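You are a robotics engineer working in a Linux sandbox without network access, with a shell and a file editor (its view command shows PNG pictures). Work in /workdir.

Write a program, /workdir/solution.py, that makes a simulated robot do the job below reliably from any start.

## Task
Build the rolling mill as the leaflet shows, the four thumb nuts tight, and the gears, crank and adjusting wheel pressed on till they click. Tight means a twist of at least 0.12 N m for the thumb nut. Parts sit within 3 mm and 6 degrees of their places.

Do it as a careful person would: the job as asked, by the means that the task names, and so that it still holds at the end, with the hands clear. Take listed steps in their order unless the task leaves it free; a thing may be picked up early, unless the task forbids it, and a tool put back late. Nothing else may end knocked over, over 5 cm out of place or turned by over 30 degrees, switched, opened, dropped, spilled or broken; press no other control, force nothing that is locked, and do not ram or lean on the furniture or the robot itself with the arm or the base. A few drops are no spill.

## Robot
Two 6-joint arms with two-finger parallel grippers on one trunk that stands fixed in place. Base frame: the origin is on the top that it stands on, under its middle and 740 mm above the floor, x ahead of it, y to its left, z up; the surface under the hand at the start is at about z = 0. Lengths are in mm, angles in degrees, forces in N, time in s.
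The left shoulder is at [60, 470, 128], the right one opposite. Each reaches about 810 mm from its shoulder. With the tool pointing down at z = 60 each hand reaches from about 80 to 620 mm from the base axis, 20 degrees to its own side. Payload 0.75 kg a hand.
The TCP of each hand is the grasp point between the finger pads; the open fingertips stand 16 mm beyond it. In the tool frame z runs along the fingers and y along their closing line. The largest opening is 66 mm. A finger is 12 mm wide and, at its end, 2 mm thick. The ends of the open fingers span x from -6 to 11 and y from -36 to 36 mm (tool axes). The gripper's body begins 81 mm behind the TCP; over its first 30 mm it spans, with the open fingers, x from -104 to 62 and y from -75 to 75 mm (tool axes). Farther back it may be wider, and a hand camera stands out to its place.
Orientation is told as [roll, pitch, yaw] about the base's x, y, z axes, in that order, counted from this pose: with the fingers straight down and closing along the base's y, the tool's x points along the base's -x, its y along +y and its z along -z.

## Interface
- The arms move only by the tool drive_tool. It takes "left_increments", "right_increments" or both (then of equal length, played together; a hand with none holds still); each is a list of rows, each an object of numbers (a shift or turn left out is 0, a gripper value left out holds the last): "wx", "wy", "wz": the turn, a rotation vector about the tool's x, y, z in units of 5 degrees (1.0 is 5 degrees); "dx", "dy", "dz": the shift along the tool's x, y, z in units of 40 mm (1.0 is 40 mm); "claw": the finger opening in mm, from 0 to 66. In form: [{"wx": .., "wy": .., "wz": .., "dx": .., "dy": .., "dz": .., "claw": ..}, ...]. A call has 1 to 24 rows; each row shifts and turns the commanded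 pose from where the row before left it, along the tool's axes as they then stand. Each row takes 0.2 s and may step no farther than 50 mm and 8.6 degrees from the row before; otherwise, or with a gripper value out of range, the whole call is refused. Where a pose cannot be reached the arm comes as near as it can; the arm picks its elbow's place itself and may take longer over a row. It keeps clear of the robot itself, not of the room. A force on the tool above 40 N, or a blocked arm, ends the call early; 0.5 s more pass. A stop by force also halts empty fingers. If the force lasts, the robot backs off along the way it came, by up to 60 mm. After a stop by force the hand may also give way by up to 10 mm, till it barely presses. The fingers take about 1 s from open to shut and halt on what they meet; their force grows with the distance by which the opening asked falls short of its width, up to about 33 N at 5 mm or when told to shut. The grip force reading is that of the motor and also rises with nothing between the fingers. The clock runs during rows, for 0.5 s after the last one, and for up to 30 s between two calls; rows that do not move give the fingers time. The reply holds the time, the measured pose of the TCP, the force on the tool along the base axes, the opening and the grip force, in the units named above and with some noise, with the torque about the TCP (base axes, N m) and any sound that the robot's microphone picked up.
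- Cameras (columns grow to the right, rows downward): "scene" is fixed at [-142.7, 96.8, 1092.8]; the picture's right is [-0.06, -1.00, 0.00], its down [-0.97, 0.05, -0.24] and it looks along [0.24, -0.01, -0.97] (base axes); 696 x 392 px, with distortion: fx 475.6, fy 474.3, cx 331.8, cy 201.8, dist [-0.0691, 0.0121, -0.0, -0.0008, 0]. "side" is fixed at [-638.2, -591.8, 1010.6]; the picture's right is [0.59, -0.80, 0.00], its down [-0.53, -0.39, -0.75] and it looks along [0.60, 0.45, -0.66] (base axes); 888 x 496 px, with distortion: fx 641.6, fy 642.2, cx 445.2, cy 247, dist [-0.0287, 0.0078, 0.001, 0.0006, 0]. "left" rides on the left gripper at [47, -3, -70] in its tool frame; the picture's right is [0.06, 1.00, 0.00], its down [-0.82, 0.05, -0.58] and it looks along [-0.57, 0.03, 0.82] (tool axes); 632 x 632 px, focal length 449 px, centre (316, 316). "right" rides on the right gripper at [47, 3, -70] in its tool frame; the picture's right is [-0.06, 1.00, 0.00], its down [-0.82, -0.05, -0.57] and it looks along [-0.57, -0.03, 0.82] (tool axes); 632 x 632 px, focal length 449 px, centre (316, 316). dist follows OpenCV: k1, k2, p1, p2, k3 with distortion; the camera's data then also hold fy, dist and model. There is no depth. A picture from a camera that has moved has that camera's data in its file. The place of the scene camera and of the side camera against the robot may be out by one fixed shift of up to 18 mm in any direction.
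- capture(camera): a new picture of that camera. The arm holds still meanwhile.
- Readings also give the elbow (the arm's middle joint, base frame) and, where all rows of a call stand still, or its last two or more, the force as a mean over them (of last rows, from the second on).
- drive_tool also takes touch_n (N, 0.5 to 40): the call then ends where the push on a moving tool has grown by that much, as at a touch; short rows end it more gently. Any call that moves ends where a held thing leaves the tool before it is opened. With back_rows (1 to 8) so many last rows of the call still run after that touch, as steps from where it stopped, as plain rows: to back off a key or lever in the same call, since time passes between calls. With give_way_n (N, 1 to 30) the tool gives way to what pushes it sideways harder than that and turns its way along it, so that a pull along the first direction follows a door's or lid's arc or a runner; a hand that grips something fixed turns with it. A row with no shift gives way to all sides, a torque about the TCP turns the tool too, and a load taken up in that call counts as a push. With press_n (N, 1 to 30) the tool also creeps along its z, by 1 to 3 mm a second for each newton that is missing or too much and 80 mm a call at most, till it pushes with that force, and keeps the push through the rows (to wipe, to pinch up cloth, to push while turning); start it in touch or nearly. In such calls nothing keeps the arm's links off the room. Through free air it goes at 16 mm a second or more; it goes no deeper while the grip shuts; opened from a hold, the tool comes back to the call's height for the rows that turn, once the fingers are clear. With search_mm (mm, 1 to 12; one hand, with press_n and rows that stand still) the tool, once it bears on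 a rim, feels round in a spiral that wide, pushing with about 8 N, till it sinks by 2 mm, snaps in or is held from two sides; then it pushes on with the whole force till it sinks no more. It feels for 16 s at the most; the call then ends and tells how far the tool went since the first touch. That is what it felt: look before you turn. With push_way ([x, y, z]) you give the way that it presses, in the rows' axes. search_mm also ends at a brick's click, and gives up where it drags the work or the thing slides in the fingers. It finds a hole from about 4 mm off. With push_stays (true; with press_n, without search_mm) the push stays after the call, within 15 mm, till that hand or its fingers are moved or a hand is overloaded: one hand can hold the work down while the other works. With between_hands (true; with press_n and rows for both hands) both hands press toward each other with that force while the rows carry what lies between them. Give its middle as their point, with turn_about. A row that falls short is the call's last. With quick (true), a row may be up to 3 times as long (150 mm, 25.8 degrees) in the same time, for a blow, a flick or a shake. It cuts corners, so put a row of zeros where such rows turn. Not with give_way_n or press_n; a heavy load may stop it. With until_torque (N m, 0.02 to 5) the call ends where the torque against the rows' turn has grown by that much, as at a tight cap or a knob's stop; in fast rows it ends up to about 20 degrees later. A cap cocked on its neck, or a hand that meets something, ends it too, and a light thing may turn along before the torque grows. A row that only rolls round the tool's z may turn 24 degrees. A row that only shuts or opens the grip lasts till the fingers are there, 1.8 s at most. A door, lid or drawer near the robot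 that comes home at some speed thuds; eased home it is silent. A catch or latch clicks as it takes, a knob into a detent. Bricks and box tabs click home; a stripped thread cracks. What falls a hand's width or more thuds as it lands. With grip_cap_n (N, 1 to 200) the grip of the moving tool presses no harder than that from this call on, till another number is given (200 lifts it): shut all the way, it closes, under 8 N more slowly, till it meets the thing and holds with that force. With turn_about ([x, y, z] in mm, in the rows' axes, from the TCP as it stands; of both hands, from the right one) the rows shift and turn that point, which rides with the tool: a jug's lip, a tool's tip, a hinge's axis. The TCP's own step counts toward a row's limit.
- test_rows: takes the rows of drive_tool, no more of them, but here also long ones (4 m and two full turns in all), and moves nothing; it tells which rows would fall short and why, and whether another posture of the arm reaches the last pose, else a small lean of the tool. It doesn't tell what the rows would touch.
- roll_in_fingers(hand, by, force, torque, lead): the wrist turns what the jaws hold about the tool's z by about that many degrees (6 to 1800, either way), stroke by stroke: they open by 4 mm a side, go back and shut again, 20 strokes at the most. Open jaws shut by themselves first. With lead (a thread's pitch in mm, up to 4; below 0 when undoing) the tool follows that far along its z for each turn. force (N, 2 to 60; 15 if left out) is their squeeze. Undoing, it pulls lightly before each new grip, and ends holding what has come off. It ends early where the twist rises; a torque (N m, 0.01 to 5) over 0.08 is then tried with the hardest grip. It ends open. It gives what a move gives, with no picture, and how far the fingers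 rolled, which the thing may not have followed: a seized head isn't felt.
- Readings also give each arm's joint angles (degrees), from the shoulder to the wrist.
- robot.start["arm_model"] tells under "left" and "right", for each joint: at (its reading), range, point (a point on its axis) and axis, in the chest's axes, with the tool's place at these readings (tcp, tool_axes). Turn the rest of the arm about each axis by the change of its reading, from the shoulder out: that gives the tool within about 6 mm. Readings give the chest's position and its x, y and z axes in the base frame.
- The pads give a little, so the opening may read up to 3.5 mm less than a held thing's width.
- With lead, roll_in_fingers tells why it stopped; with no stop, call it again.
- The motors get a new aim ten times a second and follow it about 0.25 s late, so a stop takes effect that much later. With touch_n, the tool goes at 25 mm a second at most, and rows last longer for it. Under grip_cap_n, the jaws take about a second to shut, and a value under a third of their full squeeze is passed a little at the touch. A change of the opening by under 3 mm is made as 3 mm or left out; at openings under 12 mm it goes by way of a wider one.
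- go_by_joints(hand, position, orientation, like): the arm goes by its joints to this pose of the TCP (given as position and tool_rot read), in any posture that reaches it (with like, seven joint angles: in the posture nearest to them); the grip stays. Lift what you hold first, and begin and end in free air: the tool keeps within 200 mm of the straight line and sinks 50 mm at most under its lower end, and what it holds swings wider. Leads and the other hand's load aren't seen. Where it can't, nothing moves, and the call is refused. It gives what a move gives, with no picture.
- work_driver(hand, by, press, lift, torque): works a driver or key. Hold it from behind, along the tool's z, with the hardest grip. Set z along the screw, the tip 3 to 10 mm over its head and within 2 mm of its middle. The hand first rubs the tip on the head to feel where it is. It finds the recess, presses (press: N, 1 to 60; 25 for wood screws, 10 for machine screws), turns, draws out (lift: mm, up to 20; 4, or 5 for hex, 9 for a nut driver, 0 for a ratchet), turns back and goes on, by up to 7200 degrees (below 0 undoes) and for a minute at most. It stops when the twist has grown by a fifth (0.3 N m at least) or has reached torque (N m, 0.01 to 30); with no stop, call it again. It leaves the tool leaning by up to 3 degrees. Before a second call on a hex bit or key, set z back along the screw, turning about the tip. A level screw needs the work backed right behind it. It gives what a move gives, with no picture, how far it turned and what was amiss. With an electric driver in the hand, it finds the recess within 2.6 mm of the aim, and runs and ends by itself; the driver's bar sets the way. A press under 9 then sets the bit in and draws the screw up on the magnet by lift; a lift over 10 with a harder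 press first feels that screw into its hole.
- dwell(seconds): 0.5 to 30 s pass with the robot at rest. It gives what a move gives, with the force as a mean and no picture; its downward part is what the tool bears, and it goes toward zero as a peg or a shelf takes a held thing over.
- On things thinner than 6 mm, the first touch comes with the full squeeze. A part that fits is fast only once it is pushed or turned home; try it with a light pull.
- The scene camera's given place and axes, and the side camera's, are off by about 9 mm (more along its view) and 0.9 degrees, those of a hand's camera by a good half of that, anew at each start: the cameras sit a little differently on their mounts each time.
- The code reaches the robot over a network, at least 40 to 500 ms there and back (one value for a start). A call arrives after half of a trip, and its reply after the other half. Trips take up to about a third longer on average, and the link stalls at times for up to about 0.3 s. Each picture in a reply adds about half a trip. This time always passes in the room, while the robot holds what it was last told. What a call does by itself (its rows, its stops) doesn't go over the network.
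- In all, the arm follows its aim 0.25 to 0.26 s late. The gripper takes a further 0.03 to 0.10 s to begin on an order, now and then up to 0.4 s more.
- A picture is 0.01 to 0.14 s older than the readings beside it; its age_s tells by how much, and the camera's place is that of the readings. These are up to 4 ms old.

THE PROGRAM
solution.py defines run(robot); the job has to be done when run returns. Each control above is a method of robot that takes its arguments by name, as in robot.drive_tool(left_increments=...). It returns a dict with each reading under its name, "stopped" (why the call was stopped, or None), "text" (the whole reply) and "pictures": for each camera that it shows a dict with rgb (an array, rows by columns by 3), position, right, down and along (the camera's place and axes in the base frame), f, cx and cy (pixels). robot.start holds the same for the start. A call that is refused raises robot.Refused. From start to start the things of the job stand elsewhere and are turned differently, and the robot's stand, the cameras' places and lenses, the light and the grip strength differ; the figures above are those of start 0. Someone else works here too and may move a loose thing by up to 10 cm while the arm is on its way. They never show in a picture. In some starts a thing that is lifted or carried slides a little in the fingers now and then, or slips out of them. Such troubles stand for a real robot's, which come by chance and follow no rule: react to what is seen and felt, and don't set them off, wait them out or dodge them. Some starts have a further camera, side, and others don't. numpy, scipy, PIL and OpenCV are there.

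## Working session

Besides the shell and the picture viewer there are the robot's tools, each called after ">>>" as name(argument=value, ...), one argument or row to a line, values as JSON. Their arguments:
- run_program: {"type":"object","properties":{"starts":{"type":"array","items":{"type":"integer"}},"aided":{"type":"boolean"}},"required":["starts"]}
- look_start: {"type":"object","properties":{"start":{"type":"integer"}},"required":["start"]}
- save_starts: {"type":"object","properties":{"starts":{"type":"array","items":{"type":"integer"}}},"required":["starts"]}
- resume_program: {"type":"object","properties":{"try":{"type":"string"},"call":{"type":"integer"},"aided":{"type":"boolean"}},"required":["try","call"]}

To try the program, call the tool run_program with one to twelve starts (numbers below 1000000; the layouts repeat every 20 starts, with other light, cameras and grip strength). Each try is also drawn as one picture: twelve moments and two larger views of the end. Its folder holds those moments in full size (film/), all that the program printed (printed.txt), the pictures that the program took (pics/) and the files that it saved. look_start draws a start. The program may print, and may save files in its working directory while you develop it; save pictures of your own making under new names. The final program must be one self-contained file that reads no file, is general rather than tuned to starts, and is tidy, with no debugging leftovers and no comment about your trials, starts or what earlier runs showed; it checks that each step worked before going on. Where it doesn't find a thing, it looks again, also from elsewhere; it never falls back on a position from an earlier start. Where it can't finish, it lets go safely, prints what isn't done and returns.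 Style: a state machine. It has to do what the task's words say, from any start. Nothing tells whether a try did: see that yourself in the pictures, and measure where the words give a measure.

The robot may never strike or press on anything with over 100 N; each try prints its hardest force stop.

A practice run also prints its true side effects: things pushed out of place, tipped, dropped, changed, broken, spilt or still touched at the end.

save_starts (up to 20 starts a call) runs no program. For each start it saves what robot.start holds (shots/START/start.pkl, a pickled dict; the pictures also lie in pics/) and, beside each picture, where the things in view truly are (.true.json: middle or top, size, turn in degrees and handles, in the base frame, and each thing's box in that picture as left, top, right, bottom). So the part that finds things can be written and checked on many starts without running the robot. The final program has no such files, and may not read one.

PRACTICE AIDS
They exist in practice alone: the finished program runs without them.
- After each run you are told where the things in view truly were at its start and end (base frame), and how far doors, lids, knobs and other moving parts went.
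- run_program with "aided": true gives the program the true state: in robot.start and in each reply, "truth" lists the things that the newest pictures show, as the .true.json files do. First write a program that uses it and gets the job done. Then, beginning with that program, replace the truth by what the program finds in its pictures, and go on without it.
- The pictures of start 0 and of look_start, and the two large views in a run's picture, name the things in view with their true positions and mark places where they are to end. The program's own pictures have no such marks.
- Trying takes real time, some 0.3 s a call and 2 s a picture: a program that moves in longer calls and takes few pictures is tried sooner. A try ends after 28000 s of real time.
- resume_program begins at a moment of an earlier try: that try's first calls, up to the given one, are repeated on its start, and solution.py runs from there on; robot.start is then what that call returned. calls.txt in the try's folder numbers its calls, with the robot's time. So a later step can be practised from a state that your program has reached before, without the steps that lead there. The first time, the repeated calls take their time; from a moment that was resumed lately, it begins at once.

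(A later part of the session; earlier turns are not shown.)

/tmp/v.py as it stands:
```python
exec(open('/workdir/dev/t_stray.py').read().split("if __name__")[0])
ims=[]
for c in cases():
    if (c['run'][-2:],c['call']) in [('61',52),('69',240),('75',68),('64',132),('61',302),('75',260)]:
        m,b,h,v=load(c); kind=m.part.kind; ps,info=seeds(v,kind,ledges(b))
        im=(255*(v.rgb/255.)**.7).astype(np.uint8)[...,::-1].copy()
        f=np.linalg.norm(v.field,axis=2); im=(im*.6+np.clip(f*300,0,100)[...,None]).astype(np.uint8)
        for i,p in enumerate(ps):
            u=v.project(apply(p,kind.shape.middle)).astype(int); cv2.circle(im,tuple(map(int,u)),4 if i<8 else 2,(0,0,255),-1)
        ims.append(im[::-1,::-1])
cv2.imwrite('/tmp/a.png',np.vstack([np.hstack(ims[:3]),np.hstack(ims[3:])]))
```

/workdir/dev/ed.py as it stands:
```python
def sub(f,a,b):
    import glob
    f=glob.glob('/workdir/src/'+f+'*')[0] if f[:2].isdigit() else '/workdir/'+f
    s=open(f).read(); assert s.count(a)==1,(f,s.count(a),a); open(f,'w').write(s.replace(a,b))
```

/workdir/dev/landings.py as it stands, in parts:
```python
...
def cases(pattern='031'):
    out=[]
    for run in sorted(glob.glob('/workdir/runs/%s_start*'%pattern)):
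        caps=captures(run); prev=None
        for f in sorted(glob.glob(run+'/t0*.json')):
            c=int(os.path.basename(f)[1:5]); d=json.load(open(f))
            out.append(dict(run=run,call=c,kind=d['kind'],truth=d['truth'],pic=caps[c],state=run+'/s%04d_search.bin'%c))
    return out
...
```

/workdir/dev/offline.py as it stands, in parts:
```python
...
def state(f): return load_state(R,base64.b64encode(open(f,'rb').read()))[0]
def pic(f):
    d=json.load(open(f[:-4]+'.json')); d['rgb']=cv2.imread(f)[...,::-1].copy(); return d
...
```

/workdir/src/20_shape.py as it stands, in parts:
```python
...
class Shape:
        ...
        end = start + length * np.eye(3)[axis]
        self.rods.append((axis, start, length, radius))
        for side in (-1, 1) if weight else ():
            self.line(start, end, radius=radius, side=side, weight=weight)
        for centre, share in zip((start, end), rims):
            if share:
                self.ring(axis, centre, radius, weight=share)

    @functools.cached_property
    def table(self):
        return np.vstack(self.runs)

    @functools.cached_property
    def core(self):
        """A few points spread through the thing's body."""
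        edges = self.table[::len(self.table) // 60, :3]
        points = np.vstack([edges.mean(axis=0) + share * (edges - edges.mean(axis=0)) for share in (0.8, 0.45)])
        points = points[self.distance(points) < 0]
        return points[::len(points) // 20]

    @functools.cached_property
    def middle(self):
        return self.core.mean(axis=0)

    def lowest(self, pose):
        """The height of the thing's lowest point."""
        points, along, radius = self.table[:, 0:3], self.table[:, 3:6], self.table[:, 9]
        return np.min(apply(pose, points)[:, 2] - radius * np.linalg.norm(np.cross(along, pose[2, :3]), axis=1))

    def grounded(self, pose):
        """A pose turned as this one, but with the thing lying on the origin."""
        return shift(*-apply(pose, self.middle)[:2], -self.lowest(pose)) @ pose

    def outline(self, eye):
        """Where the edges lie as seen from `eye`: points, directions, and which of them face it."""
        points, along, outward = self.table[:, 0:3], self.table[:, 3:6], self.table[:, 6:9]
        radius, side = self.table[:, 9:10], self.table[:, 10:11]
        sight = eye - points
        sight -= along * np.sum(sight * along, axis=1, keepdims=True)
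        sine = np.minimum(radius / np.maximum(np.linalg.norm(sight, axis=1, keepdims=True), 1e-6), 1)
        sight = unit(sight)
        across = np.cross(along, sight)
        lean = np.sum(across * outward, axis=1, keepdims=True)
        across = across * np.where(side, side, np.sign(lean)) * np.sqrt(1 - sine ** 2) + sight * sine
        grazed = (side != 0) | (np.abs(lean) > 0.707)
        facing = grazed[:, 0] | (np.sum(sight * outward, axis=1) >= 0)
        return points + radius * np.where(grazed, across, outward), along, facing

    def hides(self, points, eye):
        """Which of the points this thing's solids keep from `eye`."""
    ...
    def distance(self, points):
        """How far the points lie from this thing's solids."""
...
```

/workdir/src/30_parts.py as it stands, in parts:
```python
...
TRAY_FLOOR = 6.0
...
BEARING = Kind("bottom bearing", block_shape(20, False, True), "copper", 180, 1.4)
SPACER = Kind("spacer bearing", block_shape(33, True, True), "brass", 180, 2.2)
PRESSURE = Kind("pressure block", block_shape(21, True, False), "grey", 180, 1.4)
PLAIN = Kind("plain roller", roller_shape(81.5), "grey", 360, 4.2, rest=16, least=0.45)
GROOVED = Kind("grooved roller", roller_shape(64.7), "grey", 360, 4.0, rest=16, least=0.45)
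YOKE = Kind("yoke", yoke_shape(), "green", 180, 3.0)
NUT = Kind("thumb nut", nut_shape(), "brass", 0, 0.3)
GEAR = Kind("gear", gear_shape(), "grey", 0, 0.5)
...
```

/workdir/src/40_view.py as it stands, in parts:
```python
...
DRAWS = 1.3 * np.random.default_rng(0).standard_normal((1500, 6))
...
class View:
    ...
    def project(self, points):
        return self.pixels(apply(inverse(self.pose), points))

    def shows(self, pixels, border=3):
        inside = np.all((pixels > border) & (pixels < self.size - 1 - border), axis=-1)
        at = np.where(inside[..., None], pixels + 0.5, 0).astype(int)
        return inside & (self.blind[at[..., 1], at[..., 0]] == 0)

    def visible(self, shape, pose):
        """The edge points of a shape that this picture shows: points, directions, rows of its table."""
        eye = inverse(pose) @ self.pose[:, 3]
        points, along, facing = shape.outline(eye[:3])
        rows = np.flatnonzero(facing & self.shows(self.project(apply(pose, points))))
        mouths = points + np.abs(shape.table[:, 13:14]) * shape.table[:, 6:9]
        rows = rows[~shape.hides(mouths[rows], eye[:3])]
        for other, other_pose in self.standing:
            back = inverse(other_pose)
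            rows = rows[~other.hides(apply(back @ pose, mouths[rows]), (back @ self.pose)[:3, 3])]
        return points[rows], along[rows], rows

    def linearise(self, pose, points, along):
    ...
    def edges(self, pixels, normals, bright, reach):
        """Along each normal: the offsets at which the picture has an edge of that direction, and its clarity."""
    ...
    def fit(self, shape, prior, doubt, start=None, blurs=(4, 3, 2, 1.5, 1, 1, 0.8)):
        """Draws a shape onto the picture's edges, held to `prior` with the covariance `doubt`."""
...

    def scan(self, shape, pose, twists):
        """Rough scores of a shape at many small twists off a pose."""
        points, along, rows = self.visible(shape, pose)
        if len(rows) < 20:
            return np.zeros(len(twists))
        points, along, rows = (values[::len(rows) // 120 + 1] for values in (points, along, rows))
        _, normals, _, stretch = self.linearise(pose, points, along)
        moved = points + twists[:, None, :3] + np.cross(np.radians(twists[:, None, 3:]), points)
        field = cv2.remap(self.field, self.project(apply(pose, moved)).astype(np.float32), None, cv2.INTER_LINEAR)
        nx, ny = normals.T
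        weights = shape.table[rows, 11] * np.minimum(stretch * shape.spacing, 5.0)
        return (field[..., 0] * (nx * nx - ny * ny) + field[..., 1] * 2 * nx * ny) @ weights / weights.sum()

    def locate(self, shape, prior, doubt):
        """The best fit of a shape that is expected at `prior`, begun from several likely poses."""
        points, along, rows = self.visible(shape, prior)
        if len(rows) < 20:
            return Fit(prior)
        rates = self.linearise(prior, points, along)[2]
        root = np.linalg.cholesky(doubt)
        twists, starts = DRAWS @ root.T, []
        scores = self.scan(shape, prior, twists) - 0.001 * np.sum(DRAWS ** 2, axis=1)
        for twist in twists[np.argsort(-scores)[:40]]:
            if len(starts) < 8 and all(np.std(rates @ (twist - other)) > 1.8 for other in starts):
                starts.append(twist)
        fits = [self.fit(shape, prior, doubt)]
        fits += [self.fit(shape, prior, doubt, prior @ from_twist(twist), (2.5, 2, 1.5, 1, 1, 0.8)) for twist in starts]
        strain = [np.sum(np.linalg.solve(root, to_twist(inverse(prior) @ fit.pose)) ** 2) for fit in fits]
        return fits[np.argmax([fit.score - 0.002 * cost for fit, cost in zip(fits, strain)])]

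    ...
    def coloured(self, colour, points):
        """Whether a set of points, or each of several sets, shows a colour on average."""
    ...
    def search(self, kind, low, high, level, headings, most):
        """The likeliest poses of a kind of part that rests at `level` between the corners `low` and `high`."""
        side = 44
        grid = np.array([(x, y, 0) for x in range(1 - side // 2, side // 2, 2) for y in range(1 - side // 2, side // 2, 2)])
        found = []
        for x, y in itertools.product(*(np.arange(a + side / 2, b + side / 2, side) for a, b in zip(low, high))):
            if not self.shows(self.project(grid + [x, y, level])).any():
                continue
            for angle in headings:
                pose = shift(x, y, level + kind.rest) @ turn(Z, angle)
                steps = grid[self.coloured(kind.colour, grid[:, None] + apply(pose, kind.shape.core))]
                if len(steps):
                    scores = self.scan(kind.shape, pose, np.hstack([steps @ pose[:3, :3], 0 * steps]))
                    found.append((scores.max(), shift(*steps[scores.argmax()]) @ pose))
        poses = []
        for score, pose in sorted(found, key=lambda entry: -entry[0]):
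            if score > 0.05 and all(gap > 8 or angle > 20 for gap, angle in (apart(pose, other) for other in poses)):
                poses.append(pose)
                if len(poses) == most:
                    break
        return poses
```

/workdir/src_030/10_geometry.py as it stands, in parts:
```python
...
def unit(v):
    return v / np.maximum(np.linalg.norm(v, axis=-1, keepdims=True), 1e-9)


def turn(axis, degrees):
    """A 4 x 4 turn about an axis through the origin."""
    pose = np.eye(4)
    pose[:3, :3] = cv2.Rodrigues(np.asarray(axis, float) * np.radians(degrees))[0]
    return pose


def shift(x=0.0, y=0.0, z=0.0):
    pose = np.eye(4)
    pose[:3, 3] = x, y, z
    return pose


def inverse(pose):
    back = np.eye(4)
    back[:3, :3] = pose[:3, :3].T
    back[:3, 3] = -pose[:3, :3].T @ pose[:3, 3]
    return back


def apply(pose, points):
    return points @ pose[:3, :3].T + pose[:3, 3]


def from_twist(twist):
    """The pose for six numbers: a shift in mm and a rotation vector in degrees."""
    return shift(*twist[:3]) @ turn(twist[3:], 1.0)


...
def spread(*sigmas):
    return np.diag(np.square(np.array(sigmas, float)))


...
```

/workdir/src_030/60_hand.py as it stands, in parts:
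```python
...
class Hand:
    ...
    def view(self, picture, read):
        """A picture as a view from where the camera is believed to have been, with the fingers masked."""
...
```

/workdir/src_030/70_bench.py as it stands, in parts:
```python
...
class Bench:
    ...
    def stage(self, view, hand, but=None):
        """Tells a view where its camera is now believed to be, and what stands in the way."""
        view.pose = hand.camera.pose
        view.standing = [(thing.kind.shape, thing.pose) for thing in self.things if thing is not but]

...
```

View /tmp/a.png

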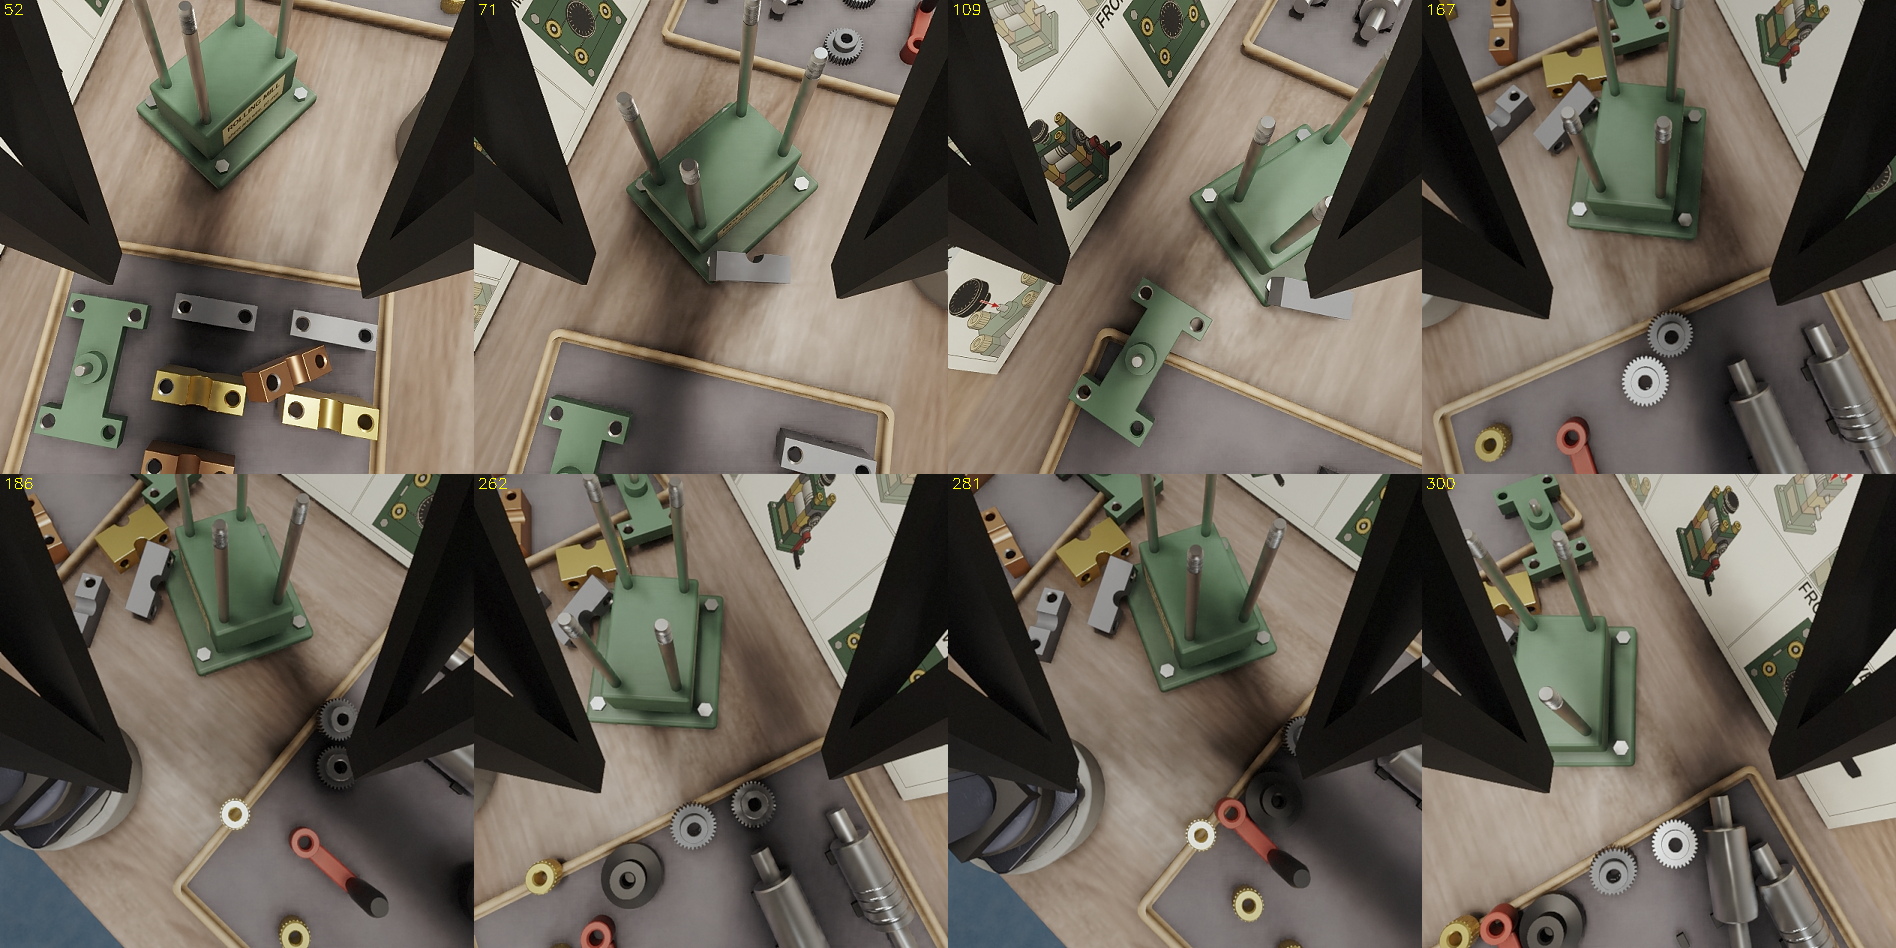

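```bash
cd /workdir; sed -i "1s/.*/exec(open('\/workdir\/dev\/t_stray.py').read().rsplit('if __name__',1)[0])/" /tmp/v.py; python3 /tmp/v.py && echo ok
```

```text
ok
```

View /tmp/a.png

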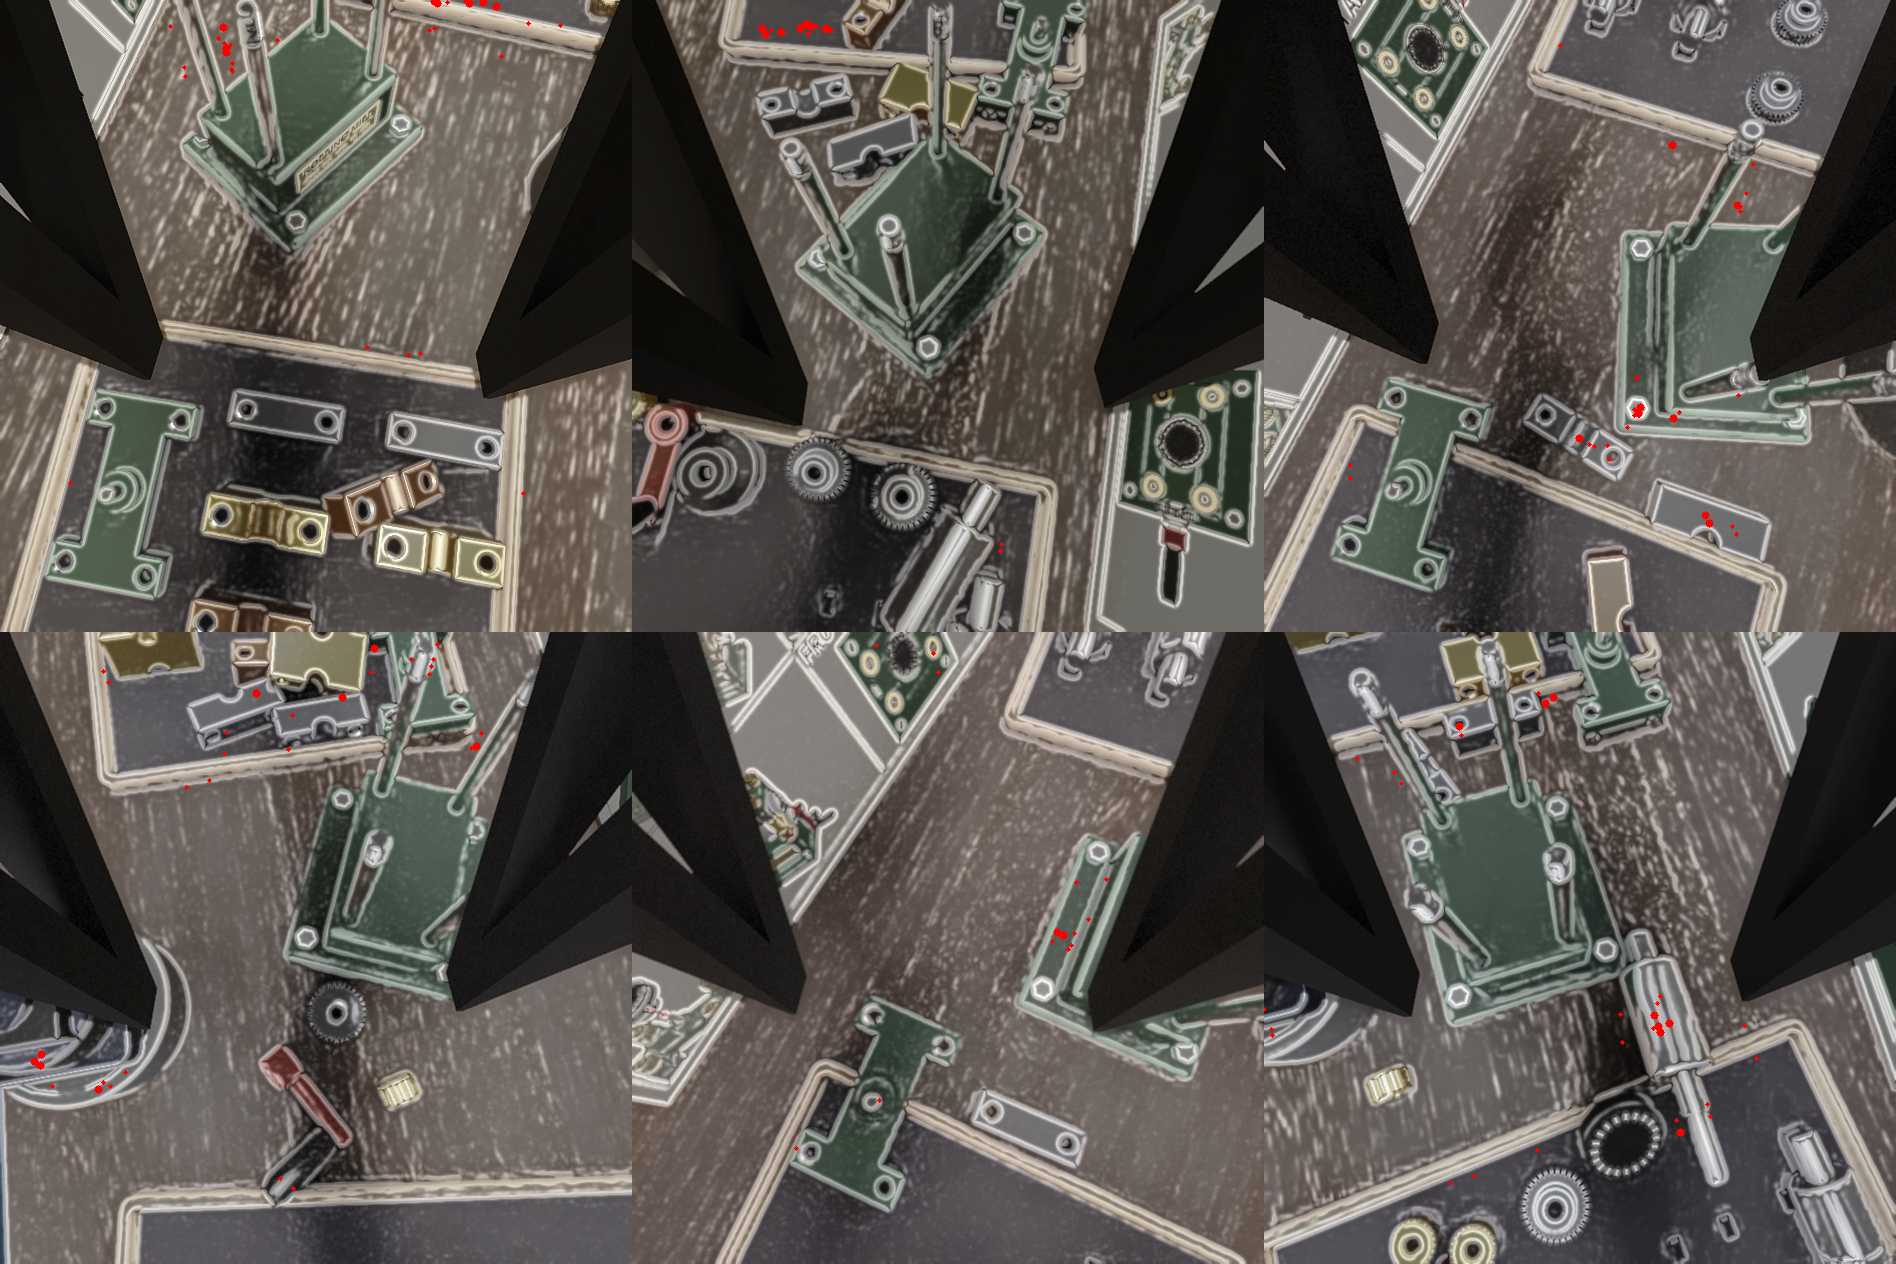

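```bash
cd /workdir; python3 - <<'E'
exec(open('/workdir/dev/ed.py').read())
sub('20','''        """Where the edges lie as seen from `eye`: points, directions, and which of them face it."""''',
'''        """The edge points that `eye` could see: points, directions, and their rows of the table."""''')
sub('20','''        facing = grazed[:, 0] | (np.sum(sight * outward, axis=1) >= 0)
        return points + radius * np.where(grazed, across, outward), along, facing
''','''        points = points + radius * np.where(grazed, across, outward)
        rows = np.flatnonzero(grazed[:, 0] | (np.sum(sight * outward, axis=1) >= 0))
        rows = rows[~self.hides(points[rows] + self.mouths[rows], eye)]
        return points[rows], along[rows], rows
''')
sub('20','''    @functools.cached_property
    def middle(self):''','''    @functools.cached_property
    def mouths(self):
        """The way from each edge point of a hole out to the surface."""
        return np.abs(self.table[:, 13:14]) * self.table[:, 6:9]

    @functools.cached_property
    def middle(self):''')
sub('40','''        eye = inverse(pose) @ self.pose[:, 3]
        points, along, facing = shape.outline(eye[:3])
        rows = np.flatnonzero(facing & self.shows(self.project(apply(pose, points))))
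        mouths = points + np.abs(shape.table[:, 13:14]) * shape.table[:, 6:9]
        rows = rows[~shape.hides(mouths[rows], eye[:3])]
        for other, other_pose in self.standing:
            back = inverse(other_pose)
            rows = rows[~other.hides(apply(back @ pose, mouths[rows]), (back @ self.pose)[:3, 3])]
        return points[rows], along[rows], rows
''','''        points, along, rows = shape.outline(self.eye(pose))
        free = self.shows(self.project(apply(pose, points))) & ~self.hidden(apply(pose, points + shape.mouths[rows]))
        return points[free], along[free], rows[free]
''')
sub('40','''    def visible(self, shape, pose):''','''    def eye(self, pose):
        return apply(inverse(pose), self.pose[:3, 3])

    def hidden(self, points):
        """Which of the points lie in or behind the things that stand in the view."""
        hidden = np.zeros(len(points), bool)
        for shape, pose in self.standing:
            local, eye = apply(inverse(pose), points), self.eye(pose)
            if np.any(np.linalg.norm(np.cross(unit(local - eye), shape.middle - eye), axis=1) < shape.radius):
                hidden |= shape.hides(local, eye)
        return hidden

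    def visible(self, shape, pose):''')
sub('20','''    def lowest(self, pose):''','''    @functools.cached_property
    def radius(self):
        return np.max(np.linalg.norm(self.table[:, :3] - self.middle, axis=1) + self.table[:, 9]) + 2

    def lowest(self, pose):''')
sub('40','''    def scan(self, shape, pose, twists):
        """Rough scores of a shape at many small twists off a pose."""
        points, along, rows = self.visible(shape, pose)
        if len(rows) < 20:
            return np.zeros(len(twists))
        points, along, rows = (values[::len(rows) // 120 + 1] for values in (points, along, rows))
''','''    def scan(self, shape, pose, edges, twists, most=120):
        """Rough scores of a shape's edges at many small twists off a pose."""
        if len(edges[0]) < 20:
            return np.zeros(len(twists))
        points, along, rows = (values[::len(values) // most + 1] for values in edges)
''')
sub('40','self.scan(shape, prior, twists)','self.scan(shape, prior, (points, along, rows), twists)')
sub('40','''                    scores = self.scan(kind.shape, pose, np.hstack([steps @ pose[:3, :3], 0 * steps]))
''','''                    twists = np.hstack([steps @ pose[:3, :3], 0 * steps])
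                    scores = self.scan(kind.shape, pose, self.visible(kind.shape, pose), twists)
''')
E
cat > dev/t_stray.py <<'E'
exec(open('/workdir/dev/landings.py').read().rsplit("if __name__",1)[0])
ATT=[turn(Y,a) for a in (0,45,90,135,180)]+[turn(X,a) for a in (-90,90)]
PATCH=np.array([(0,0,10)]+[(7*np.cos(a),7*np.sin(a),10) for a in range(6)])
def grid(low,high,z):
    return np.array([(x,y,z) for x in np.arange(low[0],high[0],3) for y in np.arange(low[1],high[1],3)])
def ledges(b,spot,r=150):
    spots=[grid(spot-r,spot+r,TRAY_FLOOR)]
    for t in b.things:
        spots+=[apply(t.pose,grid(lo-9,hi+9,hi[2])) for lo,hi in t.kind.shape.boxes]
    spots=np.vstack(spots); spots=spots[np.linalg.norm((spots-spot)[:,:2],axis=1)<r]
    return spots[np.all([s.distance(spots)>5 for s in b.fixtures],axis=0)]
def distinct(kind,ranked,most,crowd=99):
    out=[];mids=np.zeros((0,3))
    for p in ranked:
        mid=apply(p,kind.shape.middle); gaps=np.linalg.norm(mids-mid,axis=1)
        near=[q for q,g in zip(out,gaps) if g<6]
        if (gaps<15).sum()<crowd and not any(p[:3,2]@q[:3,2]>.94 and (kind.period<180 or abs(p[:3,0]@q[:3,0])>.94) for q in near):
            out.append(p); mids=np.vstack([mids,mid])
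            if len(out)==most: break
    return out
def mute(v):
    for shape,pose in v.standing:
        for u in v.project(apply(pose,v.visible(shape,pose)[0])): cv2.circle(v.field,tuple(map(int,u+.5)),4,(0,0),-1)
def seeds(v,kind,spots,most=60):
    shape=kind.shape
    spots=spots[v.coloured(kind.colour,spots[:,None]+PATCH)]; spots=spots[~v.hidden(spots+10*Z)]
    tiles=np.unique(spots[:,:2]//100,axis=0,return_inverse=True)[1].ravel(); found=[]
    st=[shape.grounded(turn(Z,a)@t) for t in ATT for a in range(0,360,10)]
    scores=np.zeros((len(st),len(spots)))
    for k in set(tiles):
        here=tiles==k; mid=spots[here].mean(0); steps=spots[here]-mid
        for i,s in enumerate(st):
            pose=shift(*mid)@s; e=shape.outline(v.eye(pose))
            scores[i,here]=v.scan(shape,pose,e,np.hstack([steps@pose[:3,:3],0*steps]),70)*len(e[2])**.3
    order=np.argsort(-scores,axis=None)[:6000]
    ranked=(shift(*spots[j])@st[i] for i,j in zip(*np.unravel_index(order,scores.shape)))
    return distinct(kind,ranked,most,5),(len(spots),len(set(tiles)))
LOOSE=spread(8,8,8,15,15,15); C=.42
def merit(f): return f.seen*(f.score-C) if f.seen>60 else -50
def about(kind,pose,twist):
    return pose@shift(*kind.shape.middle)@from_twist(twist)@shift(*-kind.shape.middle)
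def ok(v,kind,f):
    core=apply(f.pose,kind.shape.core)
    return f.seen>60 and -7<kind.shape.lowest(f.pose) and v.coloured(kind.colour,core) and all(s.distance(apply(inverse(p),core)).min()>-2 for s,p in v.standing)
def refine(v,kind,poses):
    fits=[]; k=0
    for rnd in range(4):
        for p in poses:
            f=v.fit(kind.shape,p,LOOSE,blurs=(4,3,2.5,2,1.5,1,1,.8))
            if ok(v,kind,f): fits.append(f)
        fits.sort(key=merit,reverse=True)
        best=distinct(kind,[f.pose for f in fits],5,2)
        poses=[]
        for p in best:
            for t in [(0,0,0,0,a,0) for a in (90,180,-90)]+[(0,0,0,0,0,180)]+list(DRAWS[k:k+8]*[1.5,1.5,1.5,14,14,14]): poses.append(about(kind,p,np.array(t,float)))
            k+=8
    return fits
def targets(c,b):
    known=[t.pose[:3,3]+t.pose[:3,:3]@t.kind.shape.middle for t in b.things if t.kind.name==c['kind']]
    return [t for t in c['truth'] if t['name']==c['kind'] and all(np.linalg.norm(np.array(t['centre'])-k)>(8 if 'roller' not in c['kind'] else 25) for k in known)]
def load(c):
    m=state(c['state']); b=m.bench; h=m.hand; p=pic(c['pic']); v=b.view(h,(p,h.joints.read)); b.stage(v,h); return m,b,h,v
def centre(kind,pose):
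    return apply(pose,{YOKE:16*Z,PLAIN:14.7*X,GROOVED:6.3*X,NUT:7*Z,GEAR:7*Z,BEARING:10*Z,PRESSURE:10.5*Z,SPACER:16.5*Z}.get(kind,0*Z))
def tilt(kind,pose): return np.degrees(np.arccos(pose[2,0 if kind in(PLAIN,GROOVED) else 2]))
def draw(v,kind,pose,name):
    im=cv2.resize((255*(v.rgb/255.)**.7).astype(np.uint8),None,fx=2,fy=2,interpolation=cv2.INTER_CUBIC)
    for u in v.project(apply(pose,v.visible(kind.shape,pose)[0])): cv2.circle(im,tuple(map(int,(u+.5)*2)),1,(0,255,0),-1)
    u=v.project(apply(pose,kind.shape.middle))*2; im=cv2.getRectSubPix(im,(300,300),tuple(map(float,u)))
    cv2.imwrite(name,im[::-1,::-1,::-1])
if __name__=='__main__':
    cs=cases()[int(sys.argv[1])::int(sys.argv[2])]; os.makedirs('/tmp/st',exist_ok=True)
    for c in cs:
        m,b,h,v=load(c); kind=m.part.kind; t0=time.time(); mute(v)
        cache='/tmp/st/%s_%d.pkl'%(c['run'][-2:],c['call'])
        if os.path.exists(cache): ps,info=pickle.load(open(cache,'rb'))
        else: ps,info=seeds(v,kind,ledges(b,b.last_lost)); pickle.dump((ps,info),open(cache,'wb'))
        ts=targets(c,b); t1=time.time()
        fits=refine(v,kind,ps)
        def err(p): return min([(np.linalg.norm(centre(kind,p)-t['centre']),t['tilt']) for t in ts] or [(99,0)])
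        s='%s %3d %-15s %s %.0f+%.0fs seeds %s'%(c['run'][-2:],c['call'],c['kind'],info,t1-t0,time.time()-t1,[i for i,p in enumerate(ps) if err(p)[0]<12][:3])
        top=distinct(kind,[f.pose for f in fits],2,1)
        for p in top:
            f=[f for f in fits if f.pose is p][0]; s+=' | %.2f %3.0f m%3.0f err %.0f tilt %.0f/%.0f'%(f.score,f.seen,merit(f),err(p)[0],tilt(kind,p),err(p)[1])
        if top: draw(v,kind,top[0],'/tmp/st/%s_%03d.png'%(c['run'][-2:],c['call']))
        print(s,flush=True)
E
export OMP_NUM_THREADS=1 OPENBLAS_NUM_THREADS=1; rm -rf /tmp/st; (timeout 570 python3 dev/t_stray.py 0 4 > /tmp/o0 2>&1 &  timeout 570 python3 dev/t_stray.py 2 4 > /tmp/o1 2>&1; wait); sort /tmp/o0 /tmp/o1
```

```text
61  52 bottom bearing  (4153, 12) 9+9s seeds [5, 58] | 0.47 624 m 31 err 47 tilt 90/34 | 0.46 682 m 24 err 67 tilt 90/34
61  71 pressure block  (2670, 8) 6+9s seeds [25, 55] | 0.66 580 m136 err 2 tilt 91/93 | 0.54 735 m 85 err 153 tilt 61/93
61  90 bottom bearing  (3911, 11) 10+8s seeds [21, 43] | 0.66 625 m148 err 2 tilt 74/90 | 0.50 570 m 44 err 100 tilt 141/90
61 109 yoke            (1532, 6) 6+14s seeds [0, 10, 23] | 0.79 1607 m599 err 1 tilt 0/0 | 0.36 1295 m-72 err 26 tilt 90/0
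61 128 pressure block  (1684, 11) 5+8s seeds [2, 4, 12] | 0.77 560 m196 err 2 tilt 7/180 | 0.72 545 m165 err 4 tilt 92/93
61 147 spacer bearing  (1749, 8) 5+9s seeds [0, 1, 34] | 0.80 534 m202 err 2 tilt 87/90 | 0.55 679 m 91 err 57 tilt 82/90
61 167 gear            (2525, 8) 7+11s seeds [0, 10, 17] | 0.71 553 m163 err 2 tilt 15/16 | 0.51 528 m 46 err 116 tilt 114/16
61 186 thumb nut       (641, 9) 3+6s seeds [7, 12, 15] | 0.81 333 m128 err 13 tilt 2/0 | 0.58 262 m 43 err 81 tilt 93/0
61 205 thumb nut       (459, 9) 2+6s seeds [0, 1, 2] | 0.84 334 m142 err 12 tilt 4/0 | 0.82 311 m124 err 12 tilt 5/0
61 224 gear            (1969, 10) 6+10s seeds [0, 2, 7] | 0.74 562 m179 err 2 tilt 16/16 | 0.68 594 m157 err 6 tilt 1/0
61 243 thumb nut       (444, 6) 2+6s seeds [0, 1, 2] | 0.83 334 m138 err 16 tilt 12/0 | 0.81 319 m123 err 15 tilt 3/0
61 262 adjusting wheel (2763, 14) 9+11s seeds [] | 0.57 695 m101 err 99 tilt 173/0 | 0.50 651 m 53 err 99 tilt 93/0
61 281 crank           (410, 5) 2+11s seeds [] | 0.79 721 m266 err 99 tilt 8/0 | 0.63 653 m137 err 99 tilt 8/0
61 300 plain roller    (2143, 8) 7+8s seeds [3, 4, 6] | 0.72 663 m196 err 1 tilt 88/90 | 0.58 780 m125 err 31 tilt 91/90
64  56 bottom bearing  (3659, 12) 10+10s seeds [] | 0.67 556 m137 err 14 tilt 98/90 | 0.45 522 m 15 err 53 tilt 97/90
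64  75 yoke            (1292, 8) 6+15s seeds [29, 46, 50] | 0.69 1595 m433 err 12 tilt 5/6 | 0.29 1156 m-145 err 12 tilt 144/6
64  94 bottom bearing  (3311, 14) 9+9s seeds [18, 41, 51] | 0.73 497 m152 err 13 tilt 98/90 | 0.65 633 m142 err 14 tilt 110/90
64 113 pressure block  (4183, 14) 12+9s seeds [2, 23] | 0.67 572 m143 err 11 tilt 93/90 | 0.59 411 m 69 err 19 tilt 82/90
64 132 pressure block  (3590, 13) 10+9s seeds [18, 20, 35] | 0.78 583 m209 err 11 tilt 7/180 | 0.71 642 m187 err 11 tilt 88/90
64 151 spacer bearing  (527, 10) 4+8s seeds [] | 0.78 711 m254 err 12 tilt 5/0 | 0.58 511 m 81 err 31 tilt 84/0
64 171 thumb nut       (33, 3) 1+3s seeds [0, 1, 2] | 0.82 336 m135 err 13 tilt 3/0 | 0.34 253 m-21 err 8 tilt 78/0
64 190 crank           (2248, 11) 7+12s seeds [] | 0.48 577 m 35 err 99 tilt 90/0 | 0.43 626 m  4 err 99 tilt 91/0
64 221 thumb nut       (70, 2) 1+5s seeds [0, 1, 2] | 0.83 330 m137 err 13 tilt 2/0 | 0.80 353 m133 err 10 tilt 8/0
64 240 gear            (2978, 12) 9+11s seeds [7] | 0.68 600 m154 err 9 tilt 1/0 | 0.61 614 m116 err 110 tilt 98/0
64 259 adjusting wheel (4492, 10) 11+12s seeds [] | 0.43 699 m  9 err 99 tilt 176/0 | 0.36 622 m-39 err 99 tilt 45/0
64 278 thumb nut       (113, 2) 1+4s seeds [0, 1, 2] | 0.81 314 m123 err 15 tilt 8/0 | 0.80 317 m119 err 9 tilt 5/0
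64 297 gear            (4230, 12) 11+10s seeds [0, 23] | 0.68 606 m155 err 9 tilt 1/0 | 0.60 527 m 97 err 75 tilt 95/132
66  53 pressure block  (3423, 12) 9+10s seeds [24, 26, 28] | 0.75 637 m213 err 2 tilt 16/16 | 0.54 415 m 51 err 22 tilt 89/16
66  72 bottom bearing  (3401, 11) 9+8s seeds [47, 57] | 0.75 713 m237 err 3 tilt 5/0 | 0.55 423 m 53 err 25 tilt 88/0
66  91 yoke            (1554, 8) 6+15s seeds [0, 30, 38] | 0.77 1516 m524 err 2 tilt 3/2 | 0.35 1167 m-81 err 67 tilt 87/2
66 110 spacer bearing  (767, 8) 3+10s seeds [13, 28] | 0.78 836 m299 err 2 tilt 40/41 | 0.48 765 m 49 err 20 tilt 31/41
66 129 bottom bearing  (3539, 13) 10+8s seeds [0, 3, 7] | 0.66 707 m167 err 3 tilt 11/0 | 0.67 578 m145 err 2 tilt 87/90
66 148 pressure block  (2589, 14) 8+9s seeds [0, 1, 2] | 0.76 582 m199 err 3 tilt 179/180 | 0.51 416 m 36 err 26 tilt 84/180
66 168 thumb nut       (309, 8) 2+6s seeds [0, 1, 2] | 0.79 317 m118 err 18 tilt 0/180 | 0.83  88 m 36 err 6 tilt 160/180
66 201 plain roller    (3056, 13) 9+11s seeds [0, 1, 2] | 0.72 688 m209 err 3 tilt 96/98 | 0.74 616 m196 err 28 tilt 83/98
69  48 pressure block  (4935, 14) 13+9s seeds [0, 1, 20] | 0.78 614 m221 err 5 tilt 10/0 | 0.51 670 m 60 err 126 tilt 43/0
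69  67 pressure block  (4968, 14) 13+9s seeds [0, 2, 4] | 0.69 586 m159 err 6 tilt 90/90 | 0.67 636 m156 err 5 tilt 90/90
69  86 spacer bearing  (598, 7) 3+9s seeds [0, 2, 3] | 0.76 738 m254 err 5 tilt 5/0 | 0.55 627 m 81 err 15 tilt 80/0
69 105 bottom bearing  (2399, 12) 7+8s seeds [17, 39] | 0.73 696 m213 err 4 tilt 17/180 | 0.46 504 m 20 err 121 tilt 90/180
69 124 yoke            (1126, 5) 4+14s seeds [1, 15, 38] | 0.76 1460 m503 err 4 tilt 0/0 | 0.37 1230 m-57 err 53 tilt 89/0
69 143 bottom bearing  (2521, 13) 7+6s seeds [5] | 0.64 563 m124 err 4 tilt 88/88 | 0.44 510 m 10 err 76 tilt 173/180
69 163 thumb nut       (83, 3) 1+6s seeds [0, 1, 2] | 0.82 327 m132 err 11 tilt 5/0 | 0.80  91 m 34 err 7 tilt 165/0
69 182 adjusting wheel (5272, 12) 12+11s seeds [] | 0.50 801 m 68 err 99 tilt 94/0 | 0.51 631 m 59 err 99 tilt 94/0
69 202 crank           (1960, 13) 6+10s seeds [] | 0.68 647 m166 err 99 tilt 73/0 | 0.45 516 m 17 err 99 tilt 97/0
69 221 thumb nut       (178, 3) 1+4s seeds [0, 1, 2] | 0.80 371 m142 err 6 tilt 2/0 | 0.79  93 m 35 err 14 tilt 169/0
69 240 gear            (4084, 13) 7+7s seeds [45, 50, 54] | 0.61 567 m109 err 132 tilt 107/180 | 0.60 441 m 81 err 177 tilt 100/180
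69 259 gear            (4638, 11) 10+8s seeds [6, 27, 48] | 0.68 556 m146 err 8 tilt 17/19 | 0.58 536 m 85 err 90 tilt 95/19
69 278 thumb nut       (171, 5) 1+5s seeds [0, 1, 2] | 0.84 331 m139 err 11 tilt 5/0 | 0.59 272 m 46 err 10 tilt 87/90
69 297 plain roller    (4640, 12) 8+8s seeds [1, 2, 9] | 0.55 755 m 96 err 5 tilt 88/86 | 0.46 834 m 35 err 29 tilt 91/86
72  54 yoke            (1071, 6) 4+14s seeds [0, 1, 10] | 0.81 1536 m604 err 2 tilt 5/5 | 0.38 1184 m-46 err 5 tilt 148/5
72  73 pressure block  (4510, 13) 11+7s seeds [2, 40, 46] | 0.80 641 m244 err 2 tilt 47/48 | 0.59 431 m 73 err 45 tilt 78/48
72  92 spacer bearing  (595, 4) 1+7s seeds [2, 6, 12] | 0.79 790 m292 err 2 tilt 45/45 | 0.54 637 m 77 err 23 tilt 109/45
72 111 bottom bearing  (2078, 12) 6+7s seeds [0, 1, 14] | 0.76 666 m224 err 2 tilt 0/0 | 0.59 433 m 74 err 38 tilt 99/0
72 130 pressure block  (3931, 14) 7+7s seeds [0, 1, 2] | 0.81 559 m220 err 2 tilt 4/180 | 0.67 547 m136 err 4 tilt 9/0
72 149 bottom bearing  (2796, 11) 7+7s seeds [3, 4, 7] | 0.76 493 m169 err 2 tilt 3/0 | 0.69 569 m151 err 2 tilt 92/90
72 169 gear            (4757, 12) 11+10s seeds [] | 0.64 518 m113 err 80 tilt 96/0 | 0.62 517 m102 err 88 tilt 95/0
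72 188 adjusting wheel (4648, 12) 12+12s seeds [] | 0.52 676 m 70 err 99 tilt 94/0 | 0.49 691 m 50 err 99 tilt 98/0
72 207 thumb nut       (221, 8) 2+6s seeds [0, 1, 2] | 0.83 320 m131 err 16 tilt 3/0 | 0.82  87 m 35 err 8 tilt 169/0
72 226 thumb nut       (179, 6) 1+5s seeds [0, 1, 2] | 0.82 308 m122 err 19 tilt 6/0 | 0.78 319 m114 err 18 tilt 2/0
72 245 gear            (4334, 14) 11+9s seeds [16, 23, 35] | 0.60 521 m 92 err 72 tilt 74/0 | 0.59 541 m 90 err 69 tilt 105/0
72 264 thumb nut       (169, 4) 1+5s seeds [0, 1, 2] | 0.81 328 m128 err 18 tilt 9/0 | 0.77 297 m105 err 11 tilt 4/0
72 294 plain roller    (4184, 10) 10+8s seeds [] | 0.53 504 m 56 err 99 tilt 120/90 | 0.49 614 m 46 err 101 tilt 94/90
75  49 pressure block  (3621, 11) 9+9s seeds [0, 1, 2] | 0.79 591 m219 err 2 tilt 12/0 | 0.53 445 m 50 err 41 tilt 87/0
75  68 yoke            (1349, 5) 5+15s seeds [4, 24, 27] | 0.67 1522 m382 err 2 tilt 1/0 | 0.47 834 m 39 err 136 tilt 93/0
75  87 pressure block  (3939, 14) 9+8s seeds [0, 1, 2] | 0.81 571 m224 err 3 tilt 8/0 | 0.79 565 m211 err 3 tilt 6/180
75 106 bottom bearing  (3707, 12) 9+8s seeds [0, 1, 17] | 0.65 604 m137 err 5 tilt 78/90 | 0.57 518 m 77 err 24 tilt 103/90
75 125 bottom bearing  (2868, 12) 8+8s seeds [0, 1, 3] | 0.70 751 m209 err 4 tilt 5/0 | 0.60 548 m101 err 6 tilt 91/90
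75 144 spacer bearing  (543, 6) 3+8s seeds [0, 1, 5] | 0.69 725 m193 err 5 tilt 75/90 | 0.50 654 m 55 err 44 tilt 97/90
75 164 thumb nut       (62, 3) 1+4s seeds [0, 1, 2] | 0.75 367 m123 err 21 tilt 12/0 | 0.64 393 m 85 err 74 tilt 44/0
75 183 thumb nut       (120, 4) 1+5s seeds [0, 1, 2] | 0.71 331 m 95 err 3 tilt 4/0 | 0.63 236 m 49 err 7 tilt 90/90
75 202 thumb nut       (142, 3) 1+5s seeds [0, 1, 2] | 0.80 349 m132 err 13 tilt 7/0 | 0.71 338 m 98 err 4 tilt 3/0
75 233 plain roller    (4484, 13) 11+9s seeds [0, 2, 5] | 0.73 889 m272 err 3 tilt 77/76 | 0.63 758 m161 err 30 tilt 99/76
75 260 adjusting wheel (4928, 12) 11+12s seeds [] | 0.50 700 m 59 err 99 tilt 99/0 | 0.47 727 m 33 err 99 tilt 99/0
77  52 spacer bearing  (640, 7) 3+7s seeds [0, 1, 9] | 0.78 754 m268 err 2 tilt 1/0 | 0.57 594 m 91 err 39 tilt 91/0
```

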